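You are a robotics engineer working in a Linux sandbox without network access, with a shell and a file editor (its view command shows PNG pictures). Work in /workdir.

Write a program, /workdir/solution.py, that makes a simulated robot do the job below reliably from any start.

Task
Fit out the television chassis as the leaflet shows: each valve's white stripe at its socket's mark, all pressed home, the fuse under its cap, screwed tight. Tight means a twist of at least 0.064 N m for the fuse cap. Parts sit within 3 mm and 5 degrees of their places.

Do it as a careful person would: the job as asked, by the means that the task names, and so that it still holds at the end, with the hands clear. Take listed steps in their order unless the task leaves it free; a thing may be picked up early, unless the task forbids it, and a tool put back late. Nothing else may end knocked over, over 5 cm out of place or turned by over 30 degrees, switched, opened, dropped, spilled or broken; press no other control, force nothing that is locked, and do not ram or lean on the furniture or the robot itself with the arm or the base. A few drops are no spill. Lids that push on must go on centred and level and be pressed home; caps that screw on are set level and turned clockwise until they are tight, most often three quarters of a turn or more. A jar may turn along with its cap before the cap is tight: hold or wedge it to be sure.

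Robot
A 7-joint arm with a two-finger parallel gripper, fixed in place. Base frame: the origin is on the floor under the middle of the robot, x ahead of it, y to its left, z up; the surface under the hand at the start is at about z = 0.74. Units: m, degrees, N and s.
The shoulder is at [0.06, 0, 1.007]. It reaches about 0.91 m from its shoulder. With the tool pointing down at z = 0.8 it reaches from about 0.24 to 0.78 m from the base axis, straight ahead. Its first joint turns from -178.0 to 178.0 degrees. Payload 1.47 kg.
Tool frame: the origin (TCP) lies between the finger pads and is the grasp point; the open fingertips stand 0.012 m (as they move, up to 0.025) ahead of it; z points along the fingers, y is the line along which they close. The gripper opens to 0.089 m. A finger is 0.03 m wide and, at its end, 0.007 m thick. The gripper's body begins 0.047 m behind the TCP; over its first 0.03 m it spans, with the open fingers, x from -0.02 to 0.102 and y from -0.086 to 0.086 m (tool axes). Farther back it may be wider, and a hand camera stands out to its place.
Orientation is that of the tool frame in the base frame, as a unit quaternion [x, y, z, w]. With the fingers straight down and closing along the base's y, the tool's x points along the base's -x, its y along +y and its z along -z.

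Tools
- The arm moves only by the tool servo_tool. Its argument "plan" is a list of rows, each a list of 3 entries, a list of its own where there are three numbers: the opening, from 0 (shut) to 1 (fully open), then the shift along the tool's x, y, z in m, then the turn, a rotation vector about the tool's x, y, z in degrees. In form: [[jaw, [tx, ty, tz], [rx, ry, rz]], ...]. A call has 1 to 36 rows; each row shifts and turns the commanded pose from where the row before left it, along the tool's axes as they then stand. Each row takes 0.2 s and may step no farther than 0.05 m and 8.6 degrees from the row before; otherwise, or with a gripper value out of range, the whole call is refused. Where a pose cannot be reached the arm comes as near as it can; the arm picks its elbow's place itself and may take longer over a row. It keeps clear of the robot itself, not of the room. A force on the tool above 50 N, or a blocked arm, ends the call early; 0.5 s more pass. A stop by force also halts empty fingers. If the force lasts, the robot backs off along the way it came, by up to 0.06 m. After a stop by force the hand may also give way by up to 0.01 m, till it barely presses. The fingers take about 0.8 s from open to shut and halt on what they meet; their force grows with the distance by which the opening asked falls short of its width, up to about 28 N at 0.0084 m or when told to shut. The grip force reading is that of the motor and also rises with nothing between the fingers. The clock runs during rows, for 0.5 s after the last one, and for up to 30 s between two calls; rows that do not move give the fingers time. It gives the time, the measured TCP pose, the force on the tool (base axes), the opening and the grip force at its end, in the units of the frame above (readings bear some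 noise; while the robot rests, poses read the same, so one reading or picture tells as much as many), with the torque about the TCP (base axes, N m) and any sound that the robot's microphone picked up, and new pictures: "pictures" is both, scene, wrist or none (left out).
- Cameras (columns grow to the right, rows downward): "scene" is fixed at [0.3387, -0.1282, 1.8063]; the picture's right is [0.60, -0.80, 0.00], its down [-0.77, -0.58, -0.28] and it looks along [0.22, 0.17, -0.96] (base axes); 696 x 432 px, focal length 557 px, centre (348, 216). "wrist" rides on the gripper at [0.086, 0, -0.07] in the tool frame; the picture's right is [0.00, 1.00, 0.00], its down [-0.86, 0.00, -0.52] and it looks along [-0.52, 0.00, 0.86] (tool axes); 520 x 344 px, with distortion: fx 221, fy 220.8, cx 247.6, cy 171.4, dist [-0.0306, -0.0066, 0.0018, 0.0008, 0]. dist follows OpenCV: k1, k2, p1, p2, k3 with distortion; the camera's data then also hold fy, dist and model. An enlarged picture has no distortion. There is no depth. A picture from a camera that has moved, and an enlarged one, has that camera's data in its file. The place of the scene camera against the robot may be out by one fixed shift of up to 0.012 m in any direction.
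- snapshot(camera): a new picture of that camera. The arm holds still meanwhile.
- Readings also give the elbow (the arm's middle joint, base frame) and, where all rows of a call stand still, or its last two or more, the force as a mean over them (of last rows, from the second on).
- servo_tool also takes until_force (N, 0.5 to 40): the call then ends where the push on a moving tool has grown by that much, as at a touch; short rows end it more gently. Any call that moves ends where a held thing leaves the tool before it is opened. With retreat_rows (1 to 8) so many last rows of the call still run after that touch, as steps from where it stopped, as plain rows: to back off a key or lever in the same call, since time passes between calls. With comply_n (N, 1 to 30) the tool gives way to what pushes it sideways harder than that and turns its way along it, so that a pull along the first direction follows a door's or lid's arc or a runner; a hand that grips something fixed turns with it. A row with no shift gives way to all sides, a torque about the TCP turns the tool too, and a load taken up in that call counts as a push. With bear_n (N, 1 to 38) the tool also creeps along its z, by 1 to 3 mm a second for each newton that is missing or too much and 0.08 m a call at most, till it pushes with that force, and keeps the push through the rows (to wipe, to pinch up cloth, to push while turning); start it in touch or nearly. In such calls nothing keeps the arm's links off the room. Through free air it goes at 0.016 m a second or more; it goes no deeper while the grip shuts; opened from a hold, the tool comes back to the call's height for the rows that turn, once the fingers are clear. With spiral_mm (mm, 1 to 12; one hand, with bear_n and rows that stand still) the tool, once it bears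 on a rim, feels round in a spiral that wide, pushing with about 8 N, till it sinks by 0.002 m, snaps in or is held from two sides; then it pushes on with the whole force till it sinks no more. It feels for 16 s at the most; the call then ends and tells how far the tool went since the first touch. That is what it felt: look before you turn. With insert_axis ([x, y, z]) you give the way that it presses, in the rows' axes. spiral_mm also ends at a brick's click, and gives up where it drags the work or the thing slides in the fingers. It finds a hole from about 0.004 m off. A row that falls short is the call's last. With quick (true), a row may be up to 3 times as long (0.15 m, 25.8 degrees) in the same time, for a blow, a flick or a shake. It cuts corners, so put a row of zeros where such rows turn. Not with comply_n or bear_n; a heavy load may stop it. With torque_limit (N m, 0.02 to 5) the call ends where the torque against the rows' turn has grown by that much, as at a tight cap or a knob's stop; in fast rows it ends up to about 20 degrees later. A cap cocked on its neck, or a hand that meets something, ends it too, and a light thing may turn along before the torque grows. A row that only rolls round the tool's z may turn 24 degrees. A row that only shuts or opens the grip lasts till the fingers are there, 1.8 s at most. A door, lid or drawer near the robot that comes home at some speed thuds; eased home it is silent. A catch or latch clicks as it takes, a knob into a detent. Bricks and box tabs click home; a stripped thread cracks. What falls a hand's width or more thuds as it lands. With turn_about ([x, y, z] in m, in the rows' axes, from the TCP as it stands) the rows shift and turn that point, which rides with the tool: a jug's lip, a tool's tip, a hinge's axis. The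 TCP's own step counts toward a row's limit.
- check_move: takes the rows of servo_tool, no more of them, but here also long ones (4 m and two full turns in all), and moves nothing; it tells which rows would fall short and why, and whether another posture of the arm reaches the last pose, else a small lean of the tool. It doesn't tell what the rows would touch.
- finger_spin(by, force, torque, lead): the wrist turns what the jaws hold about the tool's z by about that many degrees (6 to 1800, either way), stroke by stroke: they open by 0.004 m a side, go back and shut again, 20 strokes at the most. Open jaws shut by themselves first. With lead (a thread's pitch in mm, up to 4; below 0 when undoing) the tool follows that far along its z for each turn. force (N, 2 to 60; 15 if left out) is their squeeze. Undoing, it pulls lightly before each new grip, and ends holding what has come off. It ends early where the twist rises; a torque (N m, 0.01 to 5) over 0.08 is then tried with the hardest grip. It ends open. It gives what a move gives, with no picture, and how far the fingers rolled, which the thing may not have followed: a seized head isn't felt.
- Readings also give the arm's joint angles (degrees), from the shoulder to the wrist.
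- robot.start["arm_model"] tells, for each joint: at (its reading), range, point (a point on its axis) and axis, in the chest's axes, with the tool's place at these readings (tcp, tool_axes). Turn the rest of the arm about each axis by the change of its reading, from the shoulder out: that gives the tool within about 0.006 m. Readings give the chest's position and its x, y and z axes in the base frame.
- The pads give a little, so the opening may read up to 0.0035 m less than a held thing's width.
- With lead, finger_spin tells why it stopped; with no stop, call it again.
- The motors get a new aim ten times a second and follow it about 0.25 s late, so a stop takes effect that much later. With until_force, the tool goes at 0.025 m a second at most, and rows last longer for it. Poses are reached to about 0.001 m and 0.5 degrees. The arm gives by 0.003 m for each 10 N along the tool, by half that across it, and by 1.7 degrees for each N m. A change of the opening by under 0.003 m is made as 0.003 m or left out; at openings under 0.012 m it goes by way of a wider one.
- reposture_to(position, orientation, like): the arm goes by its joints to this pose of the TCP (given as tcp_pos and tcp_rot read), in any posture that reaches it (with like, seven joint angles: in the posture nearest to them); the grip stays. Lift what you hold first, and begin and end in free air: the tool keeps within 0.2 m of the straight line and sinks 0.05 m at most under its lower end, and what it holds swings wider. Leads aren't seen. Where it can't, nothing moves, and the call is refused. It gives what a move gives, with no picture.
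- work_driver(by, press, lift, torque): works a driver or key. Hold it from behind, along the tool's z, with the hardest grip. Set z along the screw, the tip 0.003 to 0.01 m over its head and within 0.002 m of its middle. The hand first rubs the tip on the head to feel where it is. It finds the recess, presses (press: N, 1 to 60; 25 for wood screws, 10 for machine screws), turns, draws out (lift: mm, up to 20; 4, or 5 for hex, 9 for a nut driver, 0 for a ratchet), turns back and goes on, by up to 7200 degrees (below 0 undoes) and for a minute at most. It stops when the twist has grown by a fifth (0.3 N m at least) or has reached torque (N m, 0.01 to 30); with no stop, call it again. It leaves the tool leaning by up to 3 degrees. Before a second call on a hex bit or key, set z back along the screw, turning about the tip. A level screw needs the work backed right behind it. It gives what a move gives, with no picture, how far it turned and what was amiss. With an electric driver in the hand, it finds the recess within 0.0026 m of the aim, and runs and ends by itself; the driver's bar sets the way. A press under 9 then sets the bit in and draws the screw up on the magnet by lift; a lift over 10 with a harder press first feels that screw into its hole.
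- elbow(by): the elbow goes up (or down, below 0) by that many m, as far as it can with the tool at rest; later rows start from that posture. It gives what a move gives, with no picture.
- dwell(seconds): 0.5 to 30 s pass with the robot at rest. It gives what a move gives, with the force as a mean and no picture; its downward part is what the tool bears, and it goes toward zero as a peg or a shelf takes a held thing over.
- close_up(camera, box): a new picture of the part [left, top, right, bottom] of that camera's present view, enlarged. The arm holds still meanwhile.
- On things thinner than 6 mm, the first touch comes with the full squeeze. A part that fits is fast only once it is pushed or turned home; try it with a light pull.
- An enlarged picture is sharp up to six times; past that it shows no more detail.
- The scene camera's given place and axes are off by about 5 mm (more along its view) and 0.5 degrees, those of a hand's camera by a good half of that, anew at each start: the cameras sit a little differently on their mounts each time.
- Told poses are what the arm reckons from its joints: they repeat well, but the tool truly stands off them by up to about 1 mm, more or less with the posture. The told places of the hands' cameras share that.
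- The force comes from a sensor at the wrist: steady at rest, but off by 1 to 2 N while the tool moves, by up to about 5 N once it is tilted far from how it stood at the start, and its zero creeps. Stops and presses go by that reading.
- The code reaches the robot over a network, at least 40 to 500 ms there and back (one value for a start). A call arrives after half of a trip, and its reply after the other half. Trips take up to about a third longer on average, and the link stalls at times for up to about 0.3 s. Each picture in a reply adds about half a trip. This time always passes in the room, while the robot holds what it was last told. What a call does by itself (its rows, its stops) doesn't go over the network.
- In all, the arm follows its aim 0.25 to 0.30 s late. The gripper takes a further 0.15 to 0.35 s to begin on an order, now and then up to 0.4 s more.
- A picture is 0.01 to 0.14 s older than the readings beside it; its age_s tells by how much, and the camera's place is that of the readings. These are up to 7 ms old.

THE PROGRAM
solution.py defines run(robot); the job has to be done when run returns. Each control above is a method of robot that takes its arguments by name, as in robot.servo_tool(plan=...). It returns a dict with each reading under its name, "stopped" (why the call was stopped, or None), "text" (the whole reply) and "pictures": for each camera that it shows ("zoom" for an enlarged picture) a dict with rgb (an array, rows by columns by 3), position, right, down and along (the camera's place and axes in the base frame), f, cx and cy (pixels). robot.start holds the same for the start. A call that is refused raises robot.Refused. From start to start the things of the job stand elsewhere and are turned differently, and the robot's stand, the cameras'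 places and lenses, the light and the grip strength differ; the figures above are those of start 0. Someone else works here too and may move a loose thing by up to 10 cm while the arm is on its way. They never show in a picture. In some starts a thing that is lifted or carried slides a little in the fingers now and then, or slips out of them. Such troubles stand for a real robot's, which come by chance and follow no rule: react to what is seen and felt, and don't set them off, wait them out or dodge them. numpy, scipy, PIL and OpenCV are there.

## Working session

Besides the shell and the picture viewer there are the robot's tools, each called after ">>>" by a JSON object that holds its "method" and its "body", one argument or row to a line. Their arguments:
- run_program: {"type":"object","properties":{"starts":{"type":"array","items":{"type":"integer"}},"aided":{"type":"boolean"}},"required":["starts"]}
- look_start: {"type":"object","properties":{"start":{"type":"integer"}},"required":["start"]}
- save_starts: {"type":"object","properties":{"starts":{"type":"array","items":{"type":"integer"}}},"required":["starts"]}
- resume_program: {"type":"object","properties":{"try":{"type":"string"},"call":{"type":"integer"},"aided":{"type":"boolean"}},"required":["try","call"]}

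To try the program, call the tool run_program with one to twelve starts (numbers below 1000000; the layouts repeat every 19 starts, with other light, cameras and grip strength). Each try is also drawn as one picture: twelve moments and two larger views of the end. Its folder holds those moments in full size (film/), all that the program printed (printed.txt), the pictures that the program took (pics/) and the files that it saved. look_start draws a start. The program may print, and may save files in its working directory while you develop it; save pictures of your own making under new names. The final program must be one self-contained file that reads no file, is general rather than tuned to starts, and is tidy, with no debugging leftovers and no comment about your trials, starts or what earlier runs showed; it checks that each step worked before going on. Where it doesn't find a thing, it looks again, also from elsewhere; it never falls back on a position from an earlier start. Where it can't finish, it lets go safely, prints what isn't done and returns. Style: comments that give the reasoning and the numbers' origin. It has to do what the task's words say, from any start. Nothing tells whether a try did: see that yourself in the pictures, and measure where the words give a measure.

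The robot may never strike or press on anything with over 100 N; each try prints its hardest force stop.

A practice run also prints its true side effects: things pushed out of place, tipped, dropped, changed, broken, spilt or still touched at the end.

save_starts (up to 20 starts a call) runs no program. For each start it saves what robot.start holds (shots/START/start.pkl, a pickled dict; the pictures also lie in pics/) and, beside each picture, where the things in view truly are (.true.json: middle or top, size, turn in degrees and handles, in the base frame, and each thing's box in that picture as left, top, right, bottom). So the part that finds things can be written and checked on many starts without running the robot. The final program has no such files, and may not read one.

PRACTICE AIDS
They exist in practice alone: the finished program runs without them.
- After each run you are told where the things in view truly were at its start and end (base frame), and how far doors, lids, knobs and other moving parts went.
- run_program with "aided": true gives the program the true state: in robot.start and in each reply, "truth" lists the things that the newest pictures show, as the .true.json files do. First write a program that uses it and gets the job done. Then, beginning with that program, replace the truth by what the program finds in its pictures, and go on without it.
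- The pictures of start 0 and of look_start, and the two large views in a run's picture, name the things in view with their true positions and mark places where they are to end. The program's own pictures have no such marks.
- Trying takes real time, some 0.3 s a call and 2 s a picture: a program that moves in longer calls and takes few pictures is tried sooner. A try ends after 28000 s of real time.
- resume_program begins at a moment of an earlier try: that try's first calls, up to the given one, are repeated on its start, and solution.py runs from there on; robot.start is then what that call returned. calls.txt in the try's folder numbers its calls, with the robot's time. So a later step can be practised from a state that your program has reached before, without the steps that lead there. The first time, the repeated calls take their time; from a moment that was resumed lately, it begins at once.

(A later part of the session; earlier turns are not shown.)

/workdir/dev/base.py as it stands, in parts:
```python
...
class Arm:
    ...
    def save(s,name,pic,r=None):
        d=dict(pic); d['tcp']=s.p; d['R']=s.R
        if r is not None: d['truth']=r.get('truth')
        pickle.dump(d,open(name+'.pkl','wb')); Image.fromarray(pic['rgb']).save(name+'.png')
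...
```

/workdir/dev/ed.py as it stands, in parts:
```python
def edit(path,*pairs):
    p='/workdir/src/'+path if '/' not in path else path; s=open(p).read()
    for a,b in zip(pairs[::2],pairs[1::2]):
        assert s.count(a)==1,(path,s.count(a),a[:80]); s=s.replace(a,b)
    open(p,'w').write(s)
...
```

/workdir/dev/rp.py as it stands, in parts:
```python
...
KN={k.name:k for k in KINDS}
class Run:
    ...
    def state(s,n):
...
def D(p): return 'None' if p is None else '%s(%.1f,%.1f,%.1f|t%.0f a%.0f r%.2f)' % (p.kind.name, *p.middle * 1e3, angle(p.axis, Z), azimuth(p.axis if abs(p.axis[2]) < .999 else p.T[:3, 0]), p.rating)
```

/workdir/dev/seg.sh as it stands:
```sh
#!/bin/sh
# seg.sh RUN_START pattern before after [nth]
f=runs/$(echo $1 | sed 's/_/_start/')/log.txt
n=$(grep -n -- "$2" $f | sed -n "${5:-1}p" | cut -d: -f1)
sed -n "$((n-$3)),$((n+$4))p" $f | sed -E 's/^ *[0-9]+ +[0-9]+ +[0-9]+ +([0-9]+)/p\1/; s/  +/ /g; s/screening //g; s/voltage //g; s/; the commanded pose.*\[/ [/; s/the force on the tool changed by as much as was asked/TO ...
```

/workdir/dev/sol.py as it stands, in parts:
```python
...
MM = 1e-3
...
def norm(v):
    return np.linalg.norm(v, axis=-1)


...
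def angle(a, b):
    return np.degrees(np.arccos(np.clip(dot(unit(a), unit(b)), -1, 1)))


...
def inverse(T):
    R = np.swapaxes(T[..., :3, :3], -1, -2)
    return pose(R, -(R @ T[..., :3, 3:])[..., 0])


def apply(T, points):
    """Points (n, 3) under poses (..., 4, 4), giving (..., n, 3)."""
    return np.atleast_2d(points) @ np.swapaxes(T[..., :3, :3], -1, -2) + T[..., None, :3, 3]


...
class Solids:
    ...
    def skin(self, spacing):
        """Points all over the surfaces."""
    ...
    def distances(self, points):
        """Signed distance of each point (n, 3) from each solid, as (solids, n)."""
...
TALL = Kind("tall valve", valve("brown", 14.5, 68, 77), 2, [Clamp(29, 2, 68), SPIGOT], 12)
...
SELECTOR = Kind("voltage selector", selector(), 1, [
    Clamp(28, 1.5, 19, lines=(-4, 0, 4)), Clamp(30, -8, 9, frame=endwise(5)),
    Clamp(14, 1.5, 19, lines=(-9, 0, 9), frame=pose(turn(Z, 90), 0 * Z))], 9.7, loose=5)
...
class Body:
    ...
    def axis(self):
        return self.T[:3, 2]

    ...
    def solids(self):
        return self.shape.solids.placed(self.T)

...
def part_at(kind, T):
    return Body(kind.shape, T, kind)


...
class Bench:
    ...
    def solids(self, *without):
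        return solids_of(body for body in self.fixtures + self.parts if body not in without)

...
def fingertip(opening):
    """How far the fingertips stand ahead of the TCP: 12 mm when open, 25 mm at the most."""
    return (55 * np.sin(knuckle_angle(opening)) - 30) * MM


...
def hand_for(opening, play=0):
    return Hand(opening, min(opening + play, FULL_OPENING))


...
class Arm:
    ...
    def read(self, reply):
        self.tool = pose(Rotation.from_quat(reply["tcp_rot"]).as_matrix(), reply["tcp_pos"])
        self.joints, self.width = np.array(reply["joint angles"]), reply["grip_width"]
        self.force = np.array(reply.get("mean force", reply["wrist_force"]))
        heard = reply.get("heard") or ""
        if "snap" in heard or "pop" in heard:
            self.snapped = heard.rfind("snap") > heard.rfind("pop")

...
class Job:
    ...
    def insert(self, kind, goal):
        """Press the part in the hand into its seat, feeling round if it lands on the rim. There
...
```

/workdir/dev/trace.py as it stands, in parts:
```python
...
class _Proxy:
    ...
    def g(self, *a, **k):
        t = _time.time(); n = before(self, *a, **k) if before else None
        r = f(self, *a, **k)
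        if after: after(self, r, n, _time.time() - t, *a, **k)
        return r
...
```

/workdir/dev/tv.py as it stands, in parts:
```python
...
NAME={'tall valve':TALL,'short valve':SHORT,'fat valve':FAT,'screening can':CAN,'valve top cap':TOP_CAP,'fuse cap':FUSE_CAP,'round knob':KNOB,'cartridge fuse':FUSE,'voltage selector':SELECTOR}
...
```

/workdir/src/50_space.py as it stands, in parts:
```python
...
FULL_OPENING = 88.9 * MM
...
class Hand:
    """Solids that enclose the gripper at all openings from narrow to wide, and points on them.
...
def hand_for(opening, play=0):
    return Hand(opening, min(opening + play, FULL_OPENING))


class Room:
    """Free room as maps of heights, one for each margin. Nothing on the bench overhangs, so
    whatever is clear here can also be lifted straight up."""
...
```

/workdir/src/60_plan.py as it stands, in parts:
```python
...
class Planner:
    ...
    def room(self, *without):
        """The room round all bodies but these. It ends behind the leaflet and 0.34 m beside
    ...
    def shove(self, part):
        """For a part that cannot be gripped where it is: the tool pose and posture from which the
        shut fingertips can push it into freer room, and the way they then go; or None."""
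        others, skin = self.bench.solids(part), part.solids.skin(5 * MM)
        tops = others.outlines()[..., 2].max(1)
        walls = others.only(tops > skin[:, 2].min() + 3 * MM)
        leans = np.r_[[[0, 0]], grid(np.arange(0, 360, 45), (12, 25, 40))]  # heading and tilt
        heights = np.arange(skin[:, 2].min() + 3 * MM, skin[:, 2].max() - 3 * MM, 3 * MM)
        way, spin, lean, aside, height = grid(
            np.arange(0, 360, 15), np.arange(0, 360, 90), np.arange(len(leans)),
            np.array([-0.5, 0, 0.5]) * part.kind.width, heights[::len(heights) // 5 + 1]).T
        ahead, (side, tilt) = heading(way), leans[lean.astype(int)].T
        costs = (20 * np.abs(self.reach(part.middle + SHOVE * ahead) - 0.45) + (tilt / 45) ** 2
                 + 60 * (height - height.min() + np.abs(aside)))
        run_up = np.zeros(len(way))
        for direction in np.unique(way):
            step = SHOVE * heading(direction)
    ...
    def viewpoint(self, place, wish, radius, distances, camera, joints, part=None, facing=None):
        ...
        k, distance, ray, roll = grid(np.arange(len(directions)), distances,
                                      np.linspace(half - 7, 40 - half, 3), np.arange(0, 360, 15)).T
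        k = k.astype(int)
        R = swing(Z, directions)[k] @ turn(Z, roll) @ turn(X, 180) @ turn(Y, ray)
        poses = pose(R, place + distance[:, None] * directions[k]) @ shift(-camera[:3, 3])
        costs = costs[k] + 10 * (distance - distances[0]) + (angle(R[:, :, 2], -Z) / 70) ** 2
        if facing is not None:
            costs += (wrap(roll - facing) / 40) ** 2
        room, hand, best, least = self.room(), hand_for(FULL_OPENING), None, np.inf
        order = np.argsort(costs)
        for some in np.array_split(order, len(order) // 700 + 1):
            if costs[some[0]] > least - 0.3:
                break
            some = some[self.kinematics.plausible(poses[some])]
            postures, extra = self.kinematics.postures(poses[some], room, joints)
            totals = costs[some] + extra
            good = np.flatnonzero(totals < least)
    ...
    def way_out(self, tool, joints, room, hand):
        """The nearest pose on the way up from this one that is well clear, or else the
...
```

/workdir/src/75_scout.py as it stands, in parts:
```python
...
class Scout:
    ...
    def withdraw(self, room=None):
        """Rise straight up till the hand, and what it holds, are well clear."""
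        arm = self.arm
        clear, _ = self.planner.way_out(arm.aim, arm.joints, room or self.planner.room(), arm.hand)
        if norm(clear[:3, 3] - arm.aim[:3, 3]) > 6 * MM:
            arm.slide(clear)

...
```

>>> {"method": "run_program", "body": {
  "starts": [24,25,26,28,29],
  "aided": true
}}

```text
start 24: the program ran to its end; ended at 2673 s after 1731 calls; force stops 0; side effects: none; picture: runs/026_start24/film.png
truly, at the start (base frame, m): cartridge fuse middle [0.687, -0.26, 0.764], turned -90.0 degrees; short valve middle [0.496, 0.31, 0.783], turned -90.0 degrees; short valve middle [0.544, 0.43, 0.762], turned -109.0 degrees; short valve middle [0.624, 0.31, 0.783], turned -30.0 degrees; short valve middle [0.422, 0.543, 0.754], turned 122.0 degrees; tall valve middle [0.564, 0.375, 0.794], turned 47.0 degrees; tall valve middle [0.634, 0.495, 0.754], turned -109.0 degrees; fat valve middle [0.688, 0.527, 0.758], turned 53.0 degrees; screening can middle [0.562, -0.137, 0.784], turned -90.0 degrees; screening can middle [0.57, -0.284, 0.767], turned -118.0 degrees; screening can middle [0.712, -0.081, 0.767], turned 126.0 degrees; screening can middle [0.702, 0.057, 0.767], turned 129.0 degrees; valve top cap middle [0.67, -0.227, 0.756], turned 131.0 degrees; round knob middle [0.449, -0.182, 0.755], turned -123.0 degrees; round knob middle [0.537, -0.208, 0.757], turned 0.0 degrees; voltage selector middle [0.738, -0.271, 0.749], turned 70.0 degrees
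truly, at the end (base frame, m): short valve middle [0.564, -0.067, 0.819], turned -90.0 degrees; short valve middle [0.564, 0.067, 0.818], turned -90.0 degrees; short valve middle [0.564, -0.001, 0.819], turned -90.0 degrees; short valve middle [0.564, 0.135, 0.819], turned -90.0 degrees; tall valve middle [0.632, -0.067, 0.83], turned -90.0 degrees; tall valve middle [0.632, -0.001, 0.83], turned -89.0 degrees; fat valve middle [0.632, 0.085, 0.834], turned -90.0 degrees; screening can middle [0.564, 0.067, 0.821], turned -16.0 degrees; screening can middle [0.564, 0.135, 0.821], turned 48.0 degrees; screening can middle [0.564, -0.001, 0.821], turned -59.0 degrees; screening can middle [0.564, -0.067, 0.821], turned -17.0 degrees; valve top cap middle [0.632, 0.085, 0.882], turned -134.0 degrees; round knob middle [0.5, 0.015, 0.798], turned 7.0 degrees; round knob middle [0.5, -0.06, 0.798], turned 1.0 degrees; voltage selector middle [0.5, 0.135, 0.8], turned 90.0 degrees; fuse cap middle [0.511, 0.21, 0.811], turned 104.0 degrees
troubles: the screening can is not where it was; the screening can has gone; the voltage selector has left the finger; the fuse has left the fingers
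mem 559 MB real 1459 s, clock 2672, calls 1731, pics 379, undone 0

start 25: the program ran to its end; ended at 3452 s after 2525 calls; force stops 0; side effects: none; picture: runs/026_start25/film.png
truly, at the start (base frame, m): cartridge fuse middle [0.687, -0.26, 0.764], turned -90.0 degrees; short valve middle [0.496, 0.31, 0.783], turned -90.0 degrees; short valve middle [0.52, 0.428, 0.762], turned -110.0 degrees; short valve middle [0.624, 0.31, 0.783], turned -30.0 degrees; short valve middle [0.399, 0.427, 0.754], turned 8.0 degrees; tall valve middle [0.56, 0.31, 0.794], turned -140.0 degrees; tall valve middle [0.624, 0.38, 0.794], turned -90.0 degrees; fat valve middle [0.654, 0.473, 0.759], turned 134.0 degrees; screening can middle [0.715, -0.308, 0.759], turned 8.0 degrees; screening can middle [0.482, -0.206, 0.767], turned 143.0 degrees; screening can middle [0.606, -0.138, 0.767], turned 136.0 degrees; screening can middle [0.705, -0.009, 0.767], turned 162.0 degrees; valve top cap middle [0.664, -0.185, 0.756], turned -50.0 degrees; round knob middle [0.513, -0.142, 0.757], turned -81.0 degrees; round knob middle [0.571, -0.297, 0.755], turned 27.0 degrees; voltage selector middle [0.489, -0.298, 0.749], turned 3.0 degrees
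truly, at the end (base frame, m): cartridge fuse middle [0.516, 0.225, 0.787], turned 67.0 degrees; short valve middle [0.564, -0.067, 0.819], turned -89.0 degrees; short valve middle [0.564, 0.135, 0.819], turned -90.0 degrees; short valve middle [0.564, -0.001, 0.819], turned -90.0 degrees; short valve middle [0.564, 0.067, 0.819], turned -90.0 degrees; tall valve middle [0.632, -0.067, 0.83], turned -94.0 degrees; tall valve middle [0.632, -0.001, 0.83], turned -90.0 degrees; fat valve middle [0.632, 0.085, 0.834], turned -91.0 degrees; screening can middle [0.564, 0.135, 0.821], turned -35.0 degrees; screening can middle [0.564, -0.001, 0.821], turned 0.0 degrees; screening can middle [0.564, 0.067, 0.821], turned 41.0 degrees; screening can middle [0.564, -0.067, 0.821], turned 58.0 degrees; valve top cap middle [0.632, 0.085, 0.882], turned -13.0 degrees; round knob middle [0.513, -0.142, 0.757], turned -81.0 degrees; round knob middle [0.571, -0.298, 0.755], turned 29.0 degrees; voltage selector middle [0.5, 0.135, 0.8], turned 90.0 degrees
not done: fuse
not done: fuse cap
not done: knob
troubles: the voltage selector does not find its s; the fuse has left the fingers; the fuse has gone; no free way for the arm
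mem 667 MB real 1847 s, clock 3452, calls 2525, pics 569, undone 4

start 26: the program ran to its end; ended at 2792 s after 2012 calls; force stops 0; side effects: none; picture: runs/026_start26/film.png
truly, at the start (base frame, m): short valve middle [0.383, 0.303, 0.754], turned -13.0 degrees; short valve middle [0.596, 0.5, 0.754], turned -100.0 degrees; short valve middle [0.624, 0.31, 0.783], turned -30.0 degrees; short valve middle [0.471, 0.431, 0.762], turned -119.0 degrees; tall valve middle [0.56, 0.31, 0.794], turned -140.0 degrees; tall valve middle [0.624, 0.38, 0.794], turned -90.0 degrees; fat valve middle [0.677, 0.434, 0.766], turned 86.0 degrees; screening can middle [0.696, -0.183, 0.767], turned -138.0 degrees; screening can middle [0.545, -0.166, 0.767], turned 112.0 degrees; screening can middle [0.701, 0.043, 0.767], turned 96.0 degrees; screening can middle [0.706, -0.094, 0.767], turned -134.0 degrees; valve top cap middle [0.746, -0.232, 0.749], turned 100.0 degrees; round knob middle [0.492, -0.137, 0.757], turned -90.0 degrees; round knob middle [0.479, -0.232, 0.757], turned -176.0 degrees; voltage selector middle [0.581, -0.256, 0.755], turned -75.0 degrees; fuse cap middle [0.489, -0.31, 0.751], turned 1.0 degrees
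truly, at the end (base frame, m): short valve middle [0.564, -0.001, 0.819], turned -90.0 degrees; short valve middle [0.564, 0.135, 0.819], turned -90.0 degrees; short valve middle [0.564, -0.067, 0.818], turned -91.0 degrees; short valve middle [0.564, 0.067, 0.818], turned -90.0 degrees; tall valve middle [0.632, -0.067, 0.83], turned -91.0 degrees; tall valve middle [0.632, -0.001, 0.83], turned -90.0 degrees; fat valve middle [0.632, 0.085, 0.834], turned -90.0 degrees; screening can middle [0.564, 0.135, 0.821], turned 40.0 degrees; screening can middle [0.564, 0.067, 0.821], turned 26.0 degrees; screening can middle [0.564, -0.067, 0.821], turned 79.0 degrees; screening can middle [0.564, -0.001, 0.821], turned -7.0 degrees; valve top cap middle [0.632, 0.085, 0.882], turned -43.0 degrees; round knob middle [0.5, -0.06, 0.798], turned -92.0 degrees; round knob middle [0.5, 0.015, 0.798], turned -152.0 degrees; voltage selector middle [0.5, 0.134, 0.8], turned 90.0 degrees; fuse cap middle [0.511, 0.21, 0.811], turned -5.0 degrees
troubles: the voltage selector has gone; the fuse has left the fingers; the knob has left the fingers
mem 654 MB real 1666 s, clock 2792, calls 2012, pics 404, undone 0

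start 28: the program ran to its end; ended at 2301 s after 1613 calls; force stops 0; side effects: none; picture: runs/026_start28/film.png
truly, at the start (base frame, m): short valve middle [0.471, 0.37, 0.754], turned -178.0 degrees; short valve middle [0.61, 0.43, 0.783], turned -90.0 degrees; short valve middle [0.674, 0.36, 0.783], turned -30.0 degrees; short valve middle [0.391, 0.474, 0.754], turned -170.0 degrees; tall valve middle [0.61, 0.36, 0.794], turned -140.0 degrees; tall valve middle [0.68, 0.482, 0.763], turned -93.0 degrees; fat valve middle [0.767, 0.483, 0.766], turned -145.0 degrees; screening can middle [0.612, -0.087, 0.784], turned -90.0 degrees; screening can middle [0.658, -0.154, 0.767], turned 60.0 degrees; screening can middle [0.682, -0.087, 0.784], turned -90.0 degrees; screening can middle [0.762, -0.002, 0.767], turned 14.0 degrees; valve top cap middle [0.761, -0.135, 0.756], turned -14.0 degrees; round knob middle [0.542, -0.087, 0.757], turned -90.0 degrees; round knob middle [0.526, -0.14, 0.757], turned 152.0 degrees; voltage selector middle [0.631, -0.212, 0.755], turned 19.0 degrees; fuse cap middle [0.546, -0.253, 0.751], turned -2.0 degrees
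truly, at the end (base frame, m): cartridge fuse middle [0.585, 0.314, 0.751], turned -10.0 degrees; short valve middle [0.614, 0.117, 0.819], turned -90.0 degrees; short valve middle [0.614, -0.017, 0.819], turned -90.0 degrees; short valve middle [0.614, 0.049, 0.819], turned -90.0 degrees; short valve middle [0.614, 0.185, 0.818], turned -90.0 degrees; tall valve middle [0.682, -0.017, 0.83], turned -90.0 degrees; tall valve middle [0.682, 0.049, 0.83], turned -90.0 degrees; fat valve middle [0.682, 0.135, 0.834], turned -90.0 degrees; screening can middle [0.614, -0.017, 0.821], turned -41.0 degrees; screening can middle [0.614, 0.185, 0.821], turned 40.0 degrees; screening can middle [0.614, 0.049, 0.821], turned 39.0 degrees; screening can middle [0.614, 0.117, 0.821], turned 58.0 degrees; valve top cap middle [0.682, 0.135, 0.882], turned -2.0 degrees; round knob middle [0.542, -0.087, 0.757], turned -90.0 degrees; round knob middle [0.526, -0.14, 0.757], turned 152.0 degrees; voltage selector middle [0.55, 0.185, 0.8], turned -90.0 degrees
, line 2528, in run
    while self.undone() and self.fill(*self.undone()[0]):
                            ~~~~~~~~~^^^^^^^^^^^^^^^^^^^
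  File "solution.py", line 2503, in fill
    self.advance(kind, seat)
    ~~~~~~~~~~~~^^^^^^^^^^^^
  File "solution.py", line 2473, in advance
    return self.shove(kind)
           ~~~~~~~~~~^^^^^^
  File "solution.py", line 2479, in shove
    plan = self.planner.shove(part)
  File "solution.py", line 2584, in g
    r = f(self, *a, **k)
  File "solution.py", line 1721, in shove
    + 60 * (height - height.min() + np.abs(aside)))
                     ~~~~~~~~~~^^
    return umr_minimum(a, axis, None, out, keepdims, initial, where)
ValueError: zero-size array to reduction operation minimum which has no identity

troubles: the voltage selector has left the finger; the fuse has left the fingers; the fuse has gone
mem 601 MB real 1252 s, clock 2300, calls 1613, pics 353, undone 4

start 29: the program ran to its end; ended at 1287 s after 995 calls; force stops 0; side effects: none; picture: runs/026_start29/film.png
truly, at the start (base frame, m): short valve middle [0.466, 0.166, 0.762], turned 105.0 degrees; short valve middle [0.564, 0.382, 0.754], turned 83.0 degrees; short valve middle [0.624, 0.21, 0.783], turned -30.0 degrees; short valve middle [0.491, 0.438, 0.754], turned 66.0 degrees; tall valve middle [0.56, 0.21, 0.794], turned -140.0 degrees; tall valve middle [0.648, 0.329, 0.763], turned -96.0 degrees; fat valve middle [0.743, 0.333, 0.761], turned -18.0 degrees; screening can middle [0.562, -0.237, 0.784], turned -90.0 degrees; screening can middle [0.554, -0.388, 0.767], turned -88.0 degrees; screening can middle [0.705, -0.095, 0.767], turned 155.0 degrees; screening can middle [0.697, -0.237, 0.784], turned -90.0 degrees; valve top cap middle [0.718, -0.326, 0.756], turned -139.0 degrees; round knob middle [0.656, -0.286, 0.757], turned -96.0 degrees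; round knob middle [0.547, -0.288, 0.757], turned -174.0 degrees; voltage selector middle [0.588, -0.291, 0.755], turned -110.0 degrees; fuse cap middle [0.492, -0.358, 0.759], turned 90.0 degrees
truly, at the end (base frame, m): short valve middle [0.466, 0.167, 0.762], turned 100.0 degrees; short valve middle [0.564, 0.382, 0.754], turned 83.0 degrees; short valve middle [0.624, 0.21, 0.783], turned -30.0 degrees; short valve middle [0.491, 0.438, 0.754], turned 66.0 degrees; tall valve middle [0.632, -0.167, 0.83], turned -90.0 degrees; tall valve middle [0.633, -0.101, 0.83], turned -90.0 degrees; fat valve middle [0.774, 0.606, 0.759], turned 84.0 degrees; screening can middle [0.562, -0.237, 0.784], turned -90.0 degrees; screening can middle [0.554, -0.388, 0.767], turned -89.0 degrees; screening can middle [0.363, -0.283, 0.776], turned -90.0 degrees; screening can middle [0.697, -0.237, 0.784], turned -90.0 degrees; round knob middle [0.656, -0.286, 0.757], turned -96.0 degrees; round knob middle [0.547, -0.288, 0.757], turned -174.0 degrees; fuse cap middle [0.492, -0.358, 0.759], turned 90.0 degrees; television chassis middle [0.567, -0.025, 0.795], turned -90.0 degrees; green job board middle [0.592, -0.025, 0.75], turned -90.0 degrees
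not done: fat valve
not done: top cap
not done: short valve
not done: screening can
not done: voltage selector
not done: fuse
not done: fuse cap
not done: knob
troubles: the fat valve has left the fingers; the fat valve has gone
mem 679 MB real 743 s, clock 1287, calls 995, pics 293, undone 15
```

```bash
cd /workdir; dev/seg.sh 026_29 "has left" 8 40 | cut -c1-200
```

```text
p114 ! servo_tool snap None [2.1, -0.1, 13.9]
p114 press 12.4:0 11.1:2 10.5:3 8.6:3 8.2:5 8.0:7 7.7:8 7.3:10 6.8:12 6.4:13 6.2:14 6.0:16 5.4:18 1.3:15 1.3:5 1.6:2 lat 2.0 off [-0.4 -0.4]
p117 chassis s43 [-0.5 0.2 0. ] [566. -21.7 783.7] -0.06
p117 seat s42 0.3 0.0 0.8 0.5 tall valve(631.8,-100.6,828.2|t1 a-11 r0.63) T[ 1.2 -0.4 1.8] t0 y-90.0
p120 recognise s44 3 fat valve(742.7,329.2,760.0|t93 a-4 r0.65) => fat valve(742.3,329.0,760.2|t93 a-5 r0.67) T[ 0.7 -0. 0.8] t95 y-78.0
p120 plan s45 fat valve(742.3,329.0,760.2|t93 a-5 r0.67) -> table None t90 [ 342.9 -100.1 757.7] w38 cost 5.83 pitch 105 tilt 16/21 roll 10 [24 64 0 53 3 46 28] [-16 0 0 
p122 picked s46 w 37.6 corr [0. 0. 0.]
p122 ! servo_tool None stopped in row 4: the held thing left the tool [-1.1, 0.5, -0.2]
p122 TROUBLE s47 the fat valve has left the fingers 
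p127 collect s48
p127 collected; missing ['fat valve']
p148 collect s49
p148 collected; missing ['fat valve']
p169 collect s50
p172 recognise s51 3 fat valve(434.7,304.8,769.5|t65 a-97 r0.21) => None 
p172 collected; missing ['fat valve']
p193 collect s52
p193 no viewpoint [773.4 600.1 755. ] [0.7 0. 0.7]
p195 recognise s53 2 fat valve(773.4,600.1,755.0|t83 a2 r0.43) => fat valve(773.8,605.6,758.0|t88 a-6 r0.68) T[0.2 0.4 1. ] t90 y84.0
p195 collected; missing []
p195 no viewpoint [773.8 605.6 758. ] [ 0.7 -0.1 0.7]
p197 recognise s54 2 fat valve(773.8,605.6,758.0|t88 a-6 r0.68) => fat valve(773.9,605.4,758.0|t88 a-6 r0.67) T[0.1 0.6 1. ] t90 y84.0
p197 plan s55 NONE fat valve(773.9,605.4,758.0|t88 a-6 r0.67) 1.2s
p197 shove fat valve(773.9,605.4,758.0|t88 a-6 r0.67) None
p197 no viewpoint [773.9 605.4 758. ] [ 0.7 -0.1 0.7]
p199 recognise s56 2 fat valve(773.9,605.4,758.0|t88 a-6 r0.67) => fat valve(773.7,605.5,758.1|t88 a-6 r0.58) T[0.3 0.5 0.9] t90 y84.0
p199 plan s57 NONE fat valve(773.7,605.5,758.1|t88 a-6 r0.58) 1.2s
p199 shove fat valve(773.7,605.5,758.1|t88 a-6 r0.58) None
p199 no viewpoint [773.7 605.5 758.1] [ 0.7 -0.1 0.7]
p201 recognise s58 2 fat valve(773.7,605.5,758.1|t88 a-6 r0.58) => fat valve(773.7,605.4,758.1|t88 a-6 r0.50) T[0.3 0.6 0.9] t90 y84.0
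p201 plan s59 NONE fat valve(773.7,605.4,758.1|t88 a-6 r0.50) 1.2s
p201 shove fat valve(773.7,605.4,758.1|t88 a-6 r0.50) None
p201 no viewpoint [773.7 605.4 758.1] [ 0.7 -0.1 0.7]
p203 recognise s60 2 fat valve(773.7,605.4,758.1|t88 a-6 r0.50) => fat valve(773.8,605.4,758.1|t87 a-6 r0.42) T[0.2 0.6 0.9] t90 y84.0
p203 plan s61 NONE fat valve(773.8,605.4,758.1|t87 a-6 r0.42) 1.1s
p203 shove fat valve(773.8,605.4,758.1|t87 a-6 r0.42) None
p203 no viewpoint [773.8 605.4 758.1] [ 0.7 -0.1 0.7]
p205 recognise s62 2 fat valve(773.8,605.4,758.1|t87 a-6 r0.42) => fat valve(773.6,605.5,758.1|t88 a-6 r0.36) T[0.4 0.5 0.9] t90 y84.0
p205 plan s63 NONE fat valve(773.6,605.5,758.1|t88 a-6 r0.36) 1.1s
p205 shove fat valve(773.6,605.5,758.1|t88 a-6 r0.36) None
p205 no viewpoint [773.6 605.5 758.1] [ 0.7 -0.1 0.7]
p207 recognise s64 2 fat valve(773.6,605.5,758.1|t88 a-6 r0.36) => None 
p212 collect s65
p212 no viewpoint [773.6 605.3 758.3] [ 0.7 -0.1 0.7]
p214 recognise s66 2 fat valve(773.6,605.3,758.3|t88 a-6 r0.27) => None 
p214 collected; missing ['fat valve']
p214 TROUBLE s67 the fat valve has gone 
p219 collect s68
p219 no viewpoint [773.6 605.5 758. ] [ 0.7 -0.1 0.7]
```

```bash
cd /workdir; grep -n "tall valve" runs/026_start25/log.txt | sed -n 1,40p | cut -c1-220; dev/seg.sh 026_25 "plan.*tall" 2 10 1| cut -c1-260
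```

```text
16: 172  284  205   65  recognise s12 3 tall valve(560.3,310.2,794.4|t0 a-10 r0.59) => tall valve(560.4,310.4,794.4|t0 a19 r0.59) T[-0.4 -0.4 -0.4] t0 y-140.0
17: 178  299  217   68  recognise s13 3 tall valve(624.4,380.4,794.4|t0 a-9 r0.56) => tall valve(624.2,380.3,794.4|t0 a23 r0.61) T[-0.2 -0.3 -0.4] t0 y-90.0
29: 233  423  305   90  recognise s23 3 tall valve(560.4,310.4,794.4|t0 a19 r0.59) => tall valve(560.3,310.3,794.4|t0 a40 r0.61) T[-0.3 -0.3 -0.4] t0 y-140.0
31: 235  426  308   91 plan s24 tall valve(560.3,310.3,794.4|t0 a-50 r0.61) -> chassis 0 t0 [633.5 -66.7 796.9] w29 cost 0.50 pitch 0 tilt 0/0 roll 0 [31 32  0 97  0 49 51] [ -6  27   0  99   0  53 -36] 0.3s
33: 246  451  323   94  slid s26 False tall valve(633.5,-66.2,864.4|t0 a0 r0.00) T[-0.5 -0.8 -0.4] t0 y-90.0
35: 247  453  326   96  slid s28 False tall valve(633.7,-66.5,844.5|t0 a0 r0.00) T[-0.7 -0.5 -0.5] t0 y-90.0
39: 279  498  358   99  seat s29 0.5 0.6 0.6 0.6 tall valve(632.9,-66.5,830.0|t1 a-13 r0.61) T[ 0.1 -0.5 -0. ] t1 y-90.0
40: 285  515  370  102  recognise s31 3 tall valve(624.3,380.3,794.4|t0 a25 r0.61) => tall valve(624.2,380.3,794.4|t0 a12 r0.63) T[-0.2 -0.3 -0.4] t0 y-90.0
42: 287  519  373  103 plan s32 tall valve(624.2,380.3,794.4|t0 a0 r0.63) -> chassis 1 t0 [633.4  -0.8 796.9] w29 cost 0.50 pitch 0 tilt 0/0 roll 0 [ 33  51   0  64   0  63 -26] [  0  26   0 100   0  52 -60] 0.2s
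44: 298  541  387  106  slid s34 False tall valve(633.5,-0.9,864.5|t0 a0 r0.00) T[-0.5 -0.1 -0.5] t0 y-90.0
46: 301  544  390  108  slid s36 False tall valve(633.2,0.1,844.5|t0 a0 r0.00) T[-0.2 -0.1  0.5] t0 y-90.0
50: 333  590  423  111  seat s37 0.3 1.0 1.1 0.7 tall valve(633.1,-0.6,830.4|t1 a-8 r0.63) T[-0.1 -0.4 -0.4] t1 y-90.0
p90 recognise s23 3 tall valve(560.4,310.4,794.4|t0 a19 r0.59) => tall valve(560.3,310.3,794.4|t0 a40 r0.61) T[-0.3 -0.3 -0.4] t0 y-140.0
p91 stripe yaw -139.8 T[-0.3 -0.3 -0.4] t0 y-140.0
p91 plan s24 tall valve(560.3,310.3,794.4|t0 a-50 r0.61) -> chassis 0 t0 [633.5 -66.7 796.9] w29 cost 0.50 pitch 0 tilt 0/0 roll 0 [31 32 0 97 0 49 51] [ -6 27 0 99 0 53 
p93 picked s25 w 28.8 corr [0. 0. 0.]
p94 slid s26 False tall valve(633.5,-66.2,864.4|t0 a0 r0.00) T[-0.5 -0.8 -0.4] t0 y-90.0
p95 chassis s27 [-0.2 -0.2 0. ] [567.2 78.1 784.9] 0.08
p96 slid s28 False tall valve(633.7,-66.5,844.5|t0 a0 r0.00) T[-0.7 -0.5 -0.5] t0 y-90.0
p96 ! servo_tool snap None [3.6, -0.4, 15.6]
p96 press 12.1:0 11.4:1 10.2:2 9.5:4 9.5:6 7.1:5 7.0:6 6.8:8 6.4:10 5.6:12 5.5:13 4.9:15 4.8:17 4.5:18 0.6:15 0.7:6 0.7:2 lat 4.2 off [0.2 0.4]
p99 chassis s30 [0.3 0.2 0. ] [567.5 78.2 784.9] -0.05
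p99 seat s29 0.5 0.6 0.6 0.6 tall valve(632.9,-66.5,830.0|t1 a-13 r0.61) T[ 0.1 -0.5 -0. ] t1 y-90.0
p102 recognise s31 3 tall valve(624.3,380.3,794.4|t0 a25 r0.61) => tall valve(624.2,380.3,794.4|t0 a12 r0.63) T[-0.2 -0.3 -0.4] t0 y-90.0
p103 stripe yaw -89.5 T[-0.2 -0.3 -0.4] t0 y-90.0
```

```bash
cd /workdir; cat > dev/t66.py <<'EOF'
from rp import *
R=Run('026_25'); last=None
for n,(tool,w,truth) in R.PICS.items():
    c=[x for x in truth if x['name']=='tall valve' and norm(np.array(x['centre'])-[.632,-.067,.83])<.01]
    if c and (c[0]['yaw'],c[0]['tilt'])!=last: last=(c[0]['yaw'],c[0]['tilt']); print(n,c[0]['centre'],last)
R=Run('026_29'); b,part=R.state(46); print(R.st['grip'], D(part)); 
ims=[Image.open(R.files[n-1]).convert('RGB') for n in (119,121,122)]
W=sum(i.width for i in ims); o=Image.new('RGB',(W,ims[0].height)); x=0
for i in ims: o.paste(i,(x,0)); x+=i.width
o.thumbnail((1500,600)); o.save('dev/m.png')
EOF
python3 dev/t66.py; grep -n -B12 -A3 "left the tool" runs/026_start29/calls.txt | cut -c1-200 | head -40; grep -n "has left" runs/026_start29/log.txt
```

```text
97 [0.633, -0.067, 0.83] (-90.0, 1)
105 [0.633, -0.067, 0.83] (-90.0, 0)
140 [0.63, -0.067, 0.83] (-92.0, 3)
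157 [0.631, -0.067, 0.83] (-92.0, 2)
188 [0.631, -0.067, 0.83] (-92.0, 1)
207 [0.632, -0.067, 0.83] (-92.0, 0)
225 [0.632, -0.067, 0.83] (-93.0, 0)
307 [0.632, -0.067, 0.83] (-94.0, 0)
[[-0.25  0.17  0.95 -0.02]
 [-0.04 -0.98  0.17 -0.  ]
 [ 0.97  0.    0.26  0.05]
 [ 0.    0.    0.    1.  ]] fat valve(742.3,329.0,760.2|t93 a-5 r0.00)
62: 428  648  471  122 TROUBLE s47 the fat valve has left the fingers 
```

View /workdir/dev/m.png

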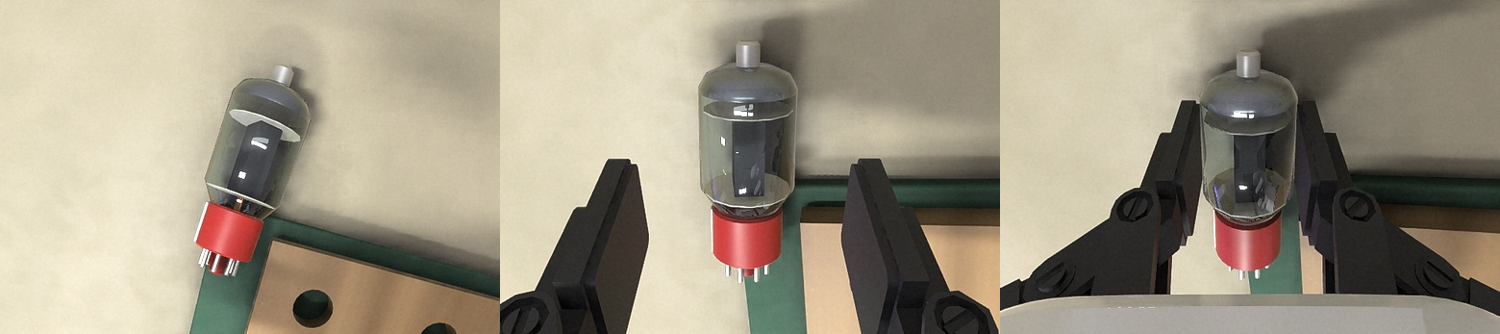

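```bash
cd /workdir; cat > dev/t67.py <<'EOF'
from rp import *
import re
rows=[]
for run in sorted(glob.glob('runs/01[5-9]_start*')+glob.glob('runs/02*_start*')):
    try: R=Run(run.split('/')[1].replace('_start','_'))
    except Exception: continue
    log=open(run+'/log.txt').read().split('\n')
    for n,st in enumerate(R.S):
        if st['tag']=='pick' and 'grip' in st and st['part'][0] in KN:
            kind=KN[st['part'][0]]; g=st['grip']
            i=[k for k,l in enumerate(log) if ' picked s%d '%n in l or ('TROUBLE s%d '%(n+1) in l and 'has left' in l)]
            if not i: continue
            out='ok'
            for l in log[i[0]:]:
                if 'SABOT' in l: out='sab'; break
                if 'TROUBLE' in l and ('left the' in l or 'swung' in l): out='DROP' if 'left' in l else 'SWUNG'; break
                if ' press ' in l or ' recognise ' in l: break
            tr=[x for x in R.PICS[st['pics']+1][2] if NAME.get(x['name']) is kind]
            p=part_at(kind,st['part'][1])
            lying=abs(p.axis[2])<.7
            # depth of the axis line in the pads, for round clamps
            if abs(g[2,1])>.1 or kind is SELECTOR: continue
            c=kind.clamps[0]; loc=apply(inverse(g),np.c_[0*c.contacts[:,:2],c.contacts[:,2]])
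            d=np.minimum(16*MM-abs(loc[:,0]),fingertip(c.width)-loc[:,2]).max()*1e3
            rows.append((round(d,1),kind.name,lying,out,run[5:],n,int(angle(g[:3,2],-Z))))
rows.sort()
import collections
for lo,hi in ((-99,3),(3,4),(4,5),(5,6),(6,8),(8,11),(11,99)):
    r=[x for x in rows if lo<=x[0]<hi]; print(lo,hi,collections.Counter((x[3]) for x in r), collections.Counter(x[1] for x in r))
for x in rows:
    if x[3] in('DROP','SWUNG'): print(x)
EOF
python3 dev/t67.py; awk '$4>=126 && $4<=141' runs/026_start25/log.txt | cut -c1-250
```

```text
-99 3 Counter({'ok': 10, 'sab': 1}) Counter({'fat valve': 8, 'short valve': 2, 'tall valve': 1})
3 4 Counter({'ok': 12}) Counter({'short valve': 5, 'fat valve': 4, 'top cap': 2, 'screening can': 1})
4 5 Counter({'ok': 11}) Counter({'top cap': 8, 'tall valve': 2, 'fat valve': 1})
5 6 Counter({'ok': 46}) Counter({'short valve': 14, 'fuse cap': 10, 'screening can': 8, 'tall valve': 7, 'top cap': 4, 'fat valve': 3})
6 8 Counter({'ok': 91, 'SWUNG': 2, 'sab': 1, 'DROP': 1}) Counter({'screening can': 42, 'short valve': 20, 'fat valve': 15, 'knob': 6, 'tall valve': 6, 'top cap': 5, 'fuse': 1})
8 11 Counter({'ok': 235, 'sab': 18, 'DROP': 3, 'SWUNG': 1}) Counter({'screening can': 72, 'short valve': 41, 'fat valve': 35, 'fuse': 34, 'fuse cap': 29, 'top cap': 28, 'tall valve': 11, 'knob': 7})
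11 99 Counter({'ok': 494, 'sab': 15, 'SWUNG': 3}) Counter({'screening can': 169, 'short valve': 159, 'tall valve': 94, 'fat valve': 47, 'knob': 43})
(np.float64(7.4), 'fat valve', np.True_, 'DROP', '026_start29', 46, 104)
(np.float64(7.5), 'screening can', np.True_, 'SWUNG', '022_start5', 139, 89)
(np.float64(7.5), 'screening can', np.True_, 'SWUNG', '024_start53', 166, 89)
(np.float64(8.2), 'screening can', np.True_, 'DROP', '024_start53', 125, 59)
(np.float64(9.3), 'fat valve', np.True_, 'DROP', '024_start48', 50, 59)
(np.float64(9.3), 'fat valve', np.True_, 'SWUNG', '024_start48', 56, 59)
(np.float64(9.3), 'short valve', np.True_, 'DROP', '019_start10', 105, 75)
(np.float64(11.3), 'fat valve', np.True_, 'SWUNG', '024_start48', 61, 45)
(np.float64(16.0), 'fat valve', np.False_, 'SWUNG', '025_start11', 86, 0)
(np.float64(16.0), 'screening can', np.False_, 'SWUNG', '025_start53', 124, 0)
 388  699  500  128  recognise s49 3 fat valve(496.7,380.2,798.9|t0 a-15 r0.69) => fat valve(497.4,380.1,798.9|t0 a-3 r0.67) T[-0.4 -0.1  0.1] t0 y90.0
 388  699  500  128  stripe yaw 90.3 T[-0.4 -0.1  0.1] t0 y90.0
 388  699  500  128 plan s50 fat valve(497.4,380.1,798.9|t0 a-180 r0.67) -> chassis 0 t0 [633.3  85.3 796.9] w38 cost 0.61 pitch 0 tilt 0/0 roll 0 [ 41  29   0 100   0  50 -79] [ 8 26  0 98  0 54 68] 0.3s
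 393  713  508  130  picked s51 w 38.0 corr [0. 0. 0.]
 400  723  514  131  slid s52 False fat valve(633.6,85.0,869.5|t0 a-0 r0.00) T[-0.6 -0.  -0.5] t0 y-91.0
 401  723  515  132  chassis s53 [-0.   0.1  0. ] [567.3  78.3 784.9] -0.05
 403  725  517  133  slid s54 False fat valve(633.3,85.8,849.1|t0 a-0 r0.00) T[-0.3  0.2 -0.1] t0 y-91.0
 425  748  534  133    ! servo_tool snap None [3.8, 0.9, 15.4]
 427  750  536  133  press 12.9:-0 11.6:0 10.7:1 9.5:3 7.6:3 7.3:4 6.8:6 6.5:8 6.3:9 5.5:11 5.1:13 5.0:14 4.6:16 4.5:17 4.0:18 0.0:16 0.2:6 0.2:2 lat 3.8 off [0.3 0.8]
 434  773  551  136  chassis s56 [-0.1 -0.4  0. ] [567.2  77.9 784.9] -0.06
 434  773  551  136  seat s55 0.6 2.2 0.7 0.8 fat valve(633.1,85.4,836.1|t1 a-4 r0.67) T[-0.1 -0.4 -2.1] t1 y-91.0
 438  786  561  139  recognise s57 3 top cap(664.4,-184.9,755.9|t0 a-79 r0.74) => top cap(664.0,-184.7,755.9|t0 a173 r0.73) T[ 0.  -0.3  0.1] t0 y-50.0
 439  786  561  139 plan s58 top cap(664.0,-184.7,755.9|t0 a173 r0.73) -> chassis 0 t0 [633.2  84.8 873.8] w18 cost 1.84 pitch 0 tilt 0/0 roll 0 [-16  43   0  85   0  50   5] [ 8 24  0 95  0 60 -6] 0.5s
 444  801  571  141  picked s59 w 18.0 corr [0. 0. 0.]
```

```bash
cd /workdir; cat > dev/t68.py <<'EOF'
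from rp import *
R=Run('026_25'); b,part=R.state(59)
v=[p for p in b.parts if p.kind is TALL and p.seat==0][0]
for n in range(133,143):
    tool,w,truth=R.PICS[n]; h=hand_for(round(w,3)); P=apply(tool,h.points); d=v.solids.distances(P).min(0); k=d.argmin()
    c=[(x['centre'],x['tilt'],x['yaw']) for x in truth if x['name']=='tall valve' and norm(np.array(x['centre'])-[.632,-.067,.83])<.01]
    print(n,tool[:3,3]*1e3,'tilt %.0f'%angle(tool[:3,2],-Z),'w %.0f'%(w*1e3),'gap %.1f'%(d[k]*1e3),h.points[k]*1e3,c)
EOF
python3 dev/t68.py; sed -n 548,574p runs/026_start25/calls.txt | cut -c1-250
```

```text
133 [633.4  85.8 879.2] tilt 0 w 38 gap 86.6 [106.  16. -62.] [([0.632, -0.067, 0.83], 0, -90.0)]
134 [552.2  20.9 907.4] tilt 50 w 89 gap 92.4 [-16.    44.5   12.01] [([0.632, -0.067, 0.83], 0, -90.0)]
135 [591.8  57.7 946. ] tilt 33 w 89 gap 89.2 [106. -16. -62.] [([0.632, -0.067, 0.83], 0, -90.0)]
136 [577.5 111.5 939.7] tilt 36 w 89 gap 166.3 [-16.    44.5   12.01] [([0.632, -0.067, 0.83], 0, -90.0)]
137 [ 561.9 -241.7  849.3] tilt 42 w 89 gap 93.8 [106.  16. -62.] [([0.632, -0.067, 0.83], 0, -90.0)]
138 [ 660.7 -212.1  854.9] tilt 10 w 89 gap 110.1 [-16.   -44.5   12.01] [([0.632, -0.067, 0.83], 0, -90.0)]
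139 [650.2 -81.  864.5] tilt 30 w 89 gap 20.7 [-16.   -44.5   12.01] [([0.632, -0.067, 0.83], 0, -90.0)]
140 [ 664.1 -184.4  807.9] tilt 0 w 36 gap 43.8 [-38. -53. -77.] [([0.63, -0.067, 0.83], 3, -92.0)]
141 [ 664.2 -184.5  777.4] tilt 0 w 18 gap 41.7 [-38. -53. -77.] [([0.63, -0.067, 0.83], 3, -92.0)]
142 [633.2  85.2 934. ] tilt 0 w 18 gap 123.8 [-16.  17.  25.] [([0.63, -0.067, 0.83], 3, -92.0)]
548 769.1 s close_up
549 772.0 s reposture_to
550 773.3 s dwell
551 773.4 s close_up
552 777.0 s reposture_to
553 778.2 s dwell
554 778.4 s close_up
555 781.3 s reposture_to
556 782.5 s dwell
557 782.7 s close_up
558 784.5 s reposture_to
559 785.5 s reposture_to
560 786.7 s dwell
561 786.9 s close_up
562 789.4 s servo_tool
563 791.6 s servo_tool
564 793.5 s reposture_to
565 794.4 s reposture_to
566 795.7 s dwell
567 795.8 s close_up
568 798.2 s servo_tool
569 799.5 s servo_tool
570 799.7 s close_up
571 801.5 s servo_tool
572 803.5 s servo_tool
573 804.9 s reposture_to
574 806.0 s reposture_to
```

```bash
cd /workdir; cat > /tmp/e5.py <<'EOF'
import sys; sys.path.insert(0,'dev')
from ed import *
edit('60_plan.py',
'''        heights = np.arange(skin[:, 2].min() + 3 * MM, skin[:, 2].max() - 3 * MM, 3 * MM)
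''','''        heights = skin[:, 2].min() + np.arange(3, max(np.ptp(skin[:, 2]) / MM - 3, 4), 3) * MM
''',
'''self.room(), hand_for(FULL_OPENING), None, np.inf''','''self.room(), ANY_OPENING, None, np.inf''')
edit('50_space.py','''    return Hand(opening, min(opening + play, FULL_OPENING))
''','''    return Hand(opening, min(opening + play, FULL_OPENING))


ANY_OPENING = Hand(0, FULL_OPENING)  # where this is clear, the fingers may open and shut
''')
edit('75_scout.py','''        arm = self.arm
        clear, _ = self.planner.way_out(arm.aim, arm.joints, room or self.planner.room(), arm.hand)
''','''        arm = self.arm
        clear, _ = self.planner.way_out(arm.aim, arm.joints, room or self.planner.room(),
                                        arm.hand if arm.load else ANY_OPENING)
''')
EOF
python3 /tmp/e5.py; ./build.sh; dev/seg.sh 026_25 "SABOTAGE fuse(" 1 34 | grep -v "plan.*NONE" | cut -c1-230; echo;  dev/seg.sh 026_28 "SABOTAGE fuse(" 1 44 | grep -v "plan.*NONE" | cut -c1-230
```

```text
p338 ! servo_tool thud None [0.1, 0.7, 0.3]
p338 SABOTAGE fuse(533.0,220.9,965.4|t13 a-153 r0.00)
p338 TROUBLE s197 the fuse has left the fingers 
p343 collect s198
p346 recognise s199 3 fuse(626.3,-260.0,763.9|t0 a0 r0.00) => None 
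p349 recognise s200 3 fuse(688.3,-260.1,763.9|t0 a0 r0.00) => None 
p352 recognise s201 3 fuse(511.8,210.3,801.9|t0 a-0 r0.00) => None 
p355 recognise s202 3 fuse(528.5,244.2,788.6|t95 a156 r0.59) => fuse(528.3,244.3,788.0|t90 a-24 r0.76) T[-0.3 -0.3 -1. ] t91 y66.0
p355 collected; missing []
p358 recognise s203 3 fuse(528.3,244.3,788.0|t90 a-24 r0.76) => fuse(528.0,244.5,788.0|t90 a-24 r0.75) T[-0. -0.5 -1. ] t91 y66.0
p358 shove fuse(528.0,244.5,788.0|t90 a-24 r0.75) (array([563.2, 254. , 812.2]), np.float64(0.0), array([ 26.8, 28.5, 0. , 105.1, 0. , 46.3, 11.8]), array([-45.4, -12.2, 
p361 recognise s205 3 fuse(494.2,235.5,788.0|t90 a-24 r0.75) => fuse(516.2,224.7,785.4|t80 a157 r0.66) T[-0.2 0.3 1.6] t90 y67.0
p364 recognise s206 3 fuse(516.2,224.7,785.4|t80 a157 r0.66) => fuse(516.3,224.7,784.8|t77 a157 r0.69) T[-0.3 0.3 2.2] t90 y67.0
p364 shove fuse(516.3,224.7,784.8|t77 a157 r0.69) None
p367 recognise s208 3 fuse(516.3,224.7,784.8|t77 a157 r0.69) => fuse(516.4,224.5,785.1|t78 a156 r0.58) T[-0.4 0.5 1.9] t90 y67.0
p367 shove fuse(516.4,224.5,785.1|t78 a156 r0.58) None
p370 recognise s210 3 fuse(516.4,224.5,785.1|t78 a156 r0.58) => fuse(516.4,224.7,785.0|t77 a157 r0.49) T[-0.4 0.3 2. ] t90 y67.0
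p370 shove fuse(516.4,224.7,785.0|t77 a157 r0.49) None
p373 recognise s212 3 fuse(516.4,224.7,785.0|t77 a157 r0.49) => fuse(516.1,224.9,785.2|t78 a157 r0.41) T[-0.1 0.1 1.8] t90 y67.0
p373 shove fuse(516.1,224.9,785.2|t78 a157 r0.41) None
p376 recognise s214 3 fuse(516.1,224.9,785.2|t78 a157 r0.41) => fuse(515.9,224.8,785.5|t78 a156 r0.34) T[0.1 0.2 1.5] t90 y67.0
p376 shove fuse(515.9,224.8,785.5|t78 a156 r0.34) None
p379 recognise s216 3 fuse(515.9,224.8,785.5|t78 a156 r0.34) => None 
p384 collect s217
p387 recognise s218 3 fuse(626.3,-260.0,763.9|t0 a0 r0.00) => None 
p390 recognise s219 3 fuse(688.3,-260.1,763.9|t0 a0 r0.00) => None 
p393 recognise s220 3 fuse(511.8,210.3,801.9|t0 a-0 r0.00) => None 
p396 recognise s221 3 fuse(515.4,225.4,788.9|t88 a-14 r0.21) => None 
p399 recognise s222 3 fuse(608.5,86.8,785.0|t85 a-14 r0.21) => None 
p399 collected; missing ['fuse']

p304 ! servo_tool thud None [0.7, -0.3, 0.1]
p304 SABOTAGE fuse(580.9,271.8,1020.1|t17 a-152 r0.00)
p304 TROUBLE s173 the fuse has left the fingers 
p309 collect s174
p312 recognise s175 3 fuse(675.5,-210.4,763.8|t0 a0 r0.00) => None 
p315 recognise s176 3 fuse(737.5,-210.6,763.8|t0 a0 r0.00) => None 
p318 recognise s177 3 fuse(561.0,259.5,801.8|t0 a0 r0.00) => None 
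p321 recognise s178 3 fuse(595.7,311.9,752.4|t93 a80 r0.63) => fuse(596.1,312.6,752.5|t84 a80 r0.83) T[-0.1 0.4 -1.5] t90 y170.0
p321 collected; missing []
p324 recognise s179 3 fuse(596.1,312.6,752.5|t84 a80 r0.83) => fuse(596.0,312.4,750.9|t90 a-100 r0.85) T[-0. 0.6 0.1] t90 y170.0
p324 shove fuse(596.0,312.4,750.9|t90 a-100 r0.85) (array([616.6, 316. , 779.9]), np.float64(24.99999999999999), array([ 36.4, 44.1, 0. , 87.5, -33.3, 49.5, 58.6]), array
p327 recognise s181 3 fuse(561.0,312.4,750.9|t90 a-100 r0.85) => fuse(589.3,314.1,756.0|t70 a83 r0.66) T[ 0.7 -0.1 -5. ] t90 y170.0
p330 recognise s182 3 fuse(589.3,314.1,756.0|t70 a83 r0.66) => fuse(589.8,313.3,750.9|t90 a-100 r0.70) T[0.2 0.7 0.1] t90 y170.0
p330 shove fuse(589.8,313.3,750.9|t90 a-100 r0.70) (array([612.6, 313.3, 777.8]), np.float64(11.999999999999988), array([ 30.8, 38.9, 0. , 97.6, -11. , 33.6, 39.5]), arra
p330 ! servo_tool None stopped in row 3: TOUCH [1.0, -0.1, -0.1]
p333 recognise s184 3 fuse(554.8,313.3,750.9|t90 a-100 r0.70) => None 
p338 collect s185
p341 recognise s186 3 fuse(561.0,259.5,801.8|t0 a0 r0.00) => None 
p344 recognise s187 3 fuse(675.5,-210.4,763.8|t0 a0 r0.00) => None 
p347 recognise s188 3 fuse(737.5,-210.6,763.8|t0 a0 r0.00) => None 
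p350 recognise s189 3 fuse(584.6,313.6,752.2|t88 a80 r0.49) => fuse(584.6,313.0,750.8|t90 a-100 r0.58) T[0.4 1. 0.2] t90 y-10.0
p350 collected; missing []
p350 TROUBLE s190 the fuse has gone 
p353 recognise s191 3 fuse(584.6,313.0,750.8|t90 a-100 r0.58) => fuse(584.7,312.8,750.7|t90 a-100 r0.62) T[0.3 1.2 0.3] t90 y-10.0
p353 Traceback (most recent call last):
 File "solution.py", line 2628, in run
 try: _J.run()
 ~~~~~~^^
 File "solution.py", line 2528, in run
 while self.undone() and self.fill(*self.undone()[0]):
 ~~~~~~~~~^^^^^^^^^^^^^^^^^^^
 File "solution.py", line 2503, in fill
 self.advance(kind, seat)
 ~~~~~~~~~~~~^^^^^^^^^^^^
 File "solution.py", line 2473, in advance
 return self.shove(kind)
 ~~~~~~~~~~^^^^^^
 File "solution.py", line 2479, in shove
 plan = self.planner.shove(part)
 File "solution.py", line 2584, in g
 r = f(self, *a, **k)
 File "solution.py", line 1721, in shove
 + 60 * (height - height.min() + np.abs(aside)))
```

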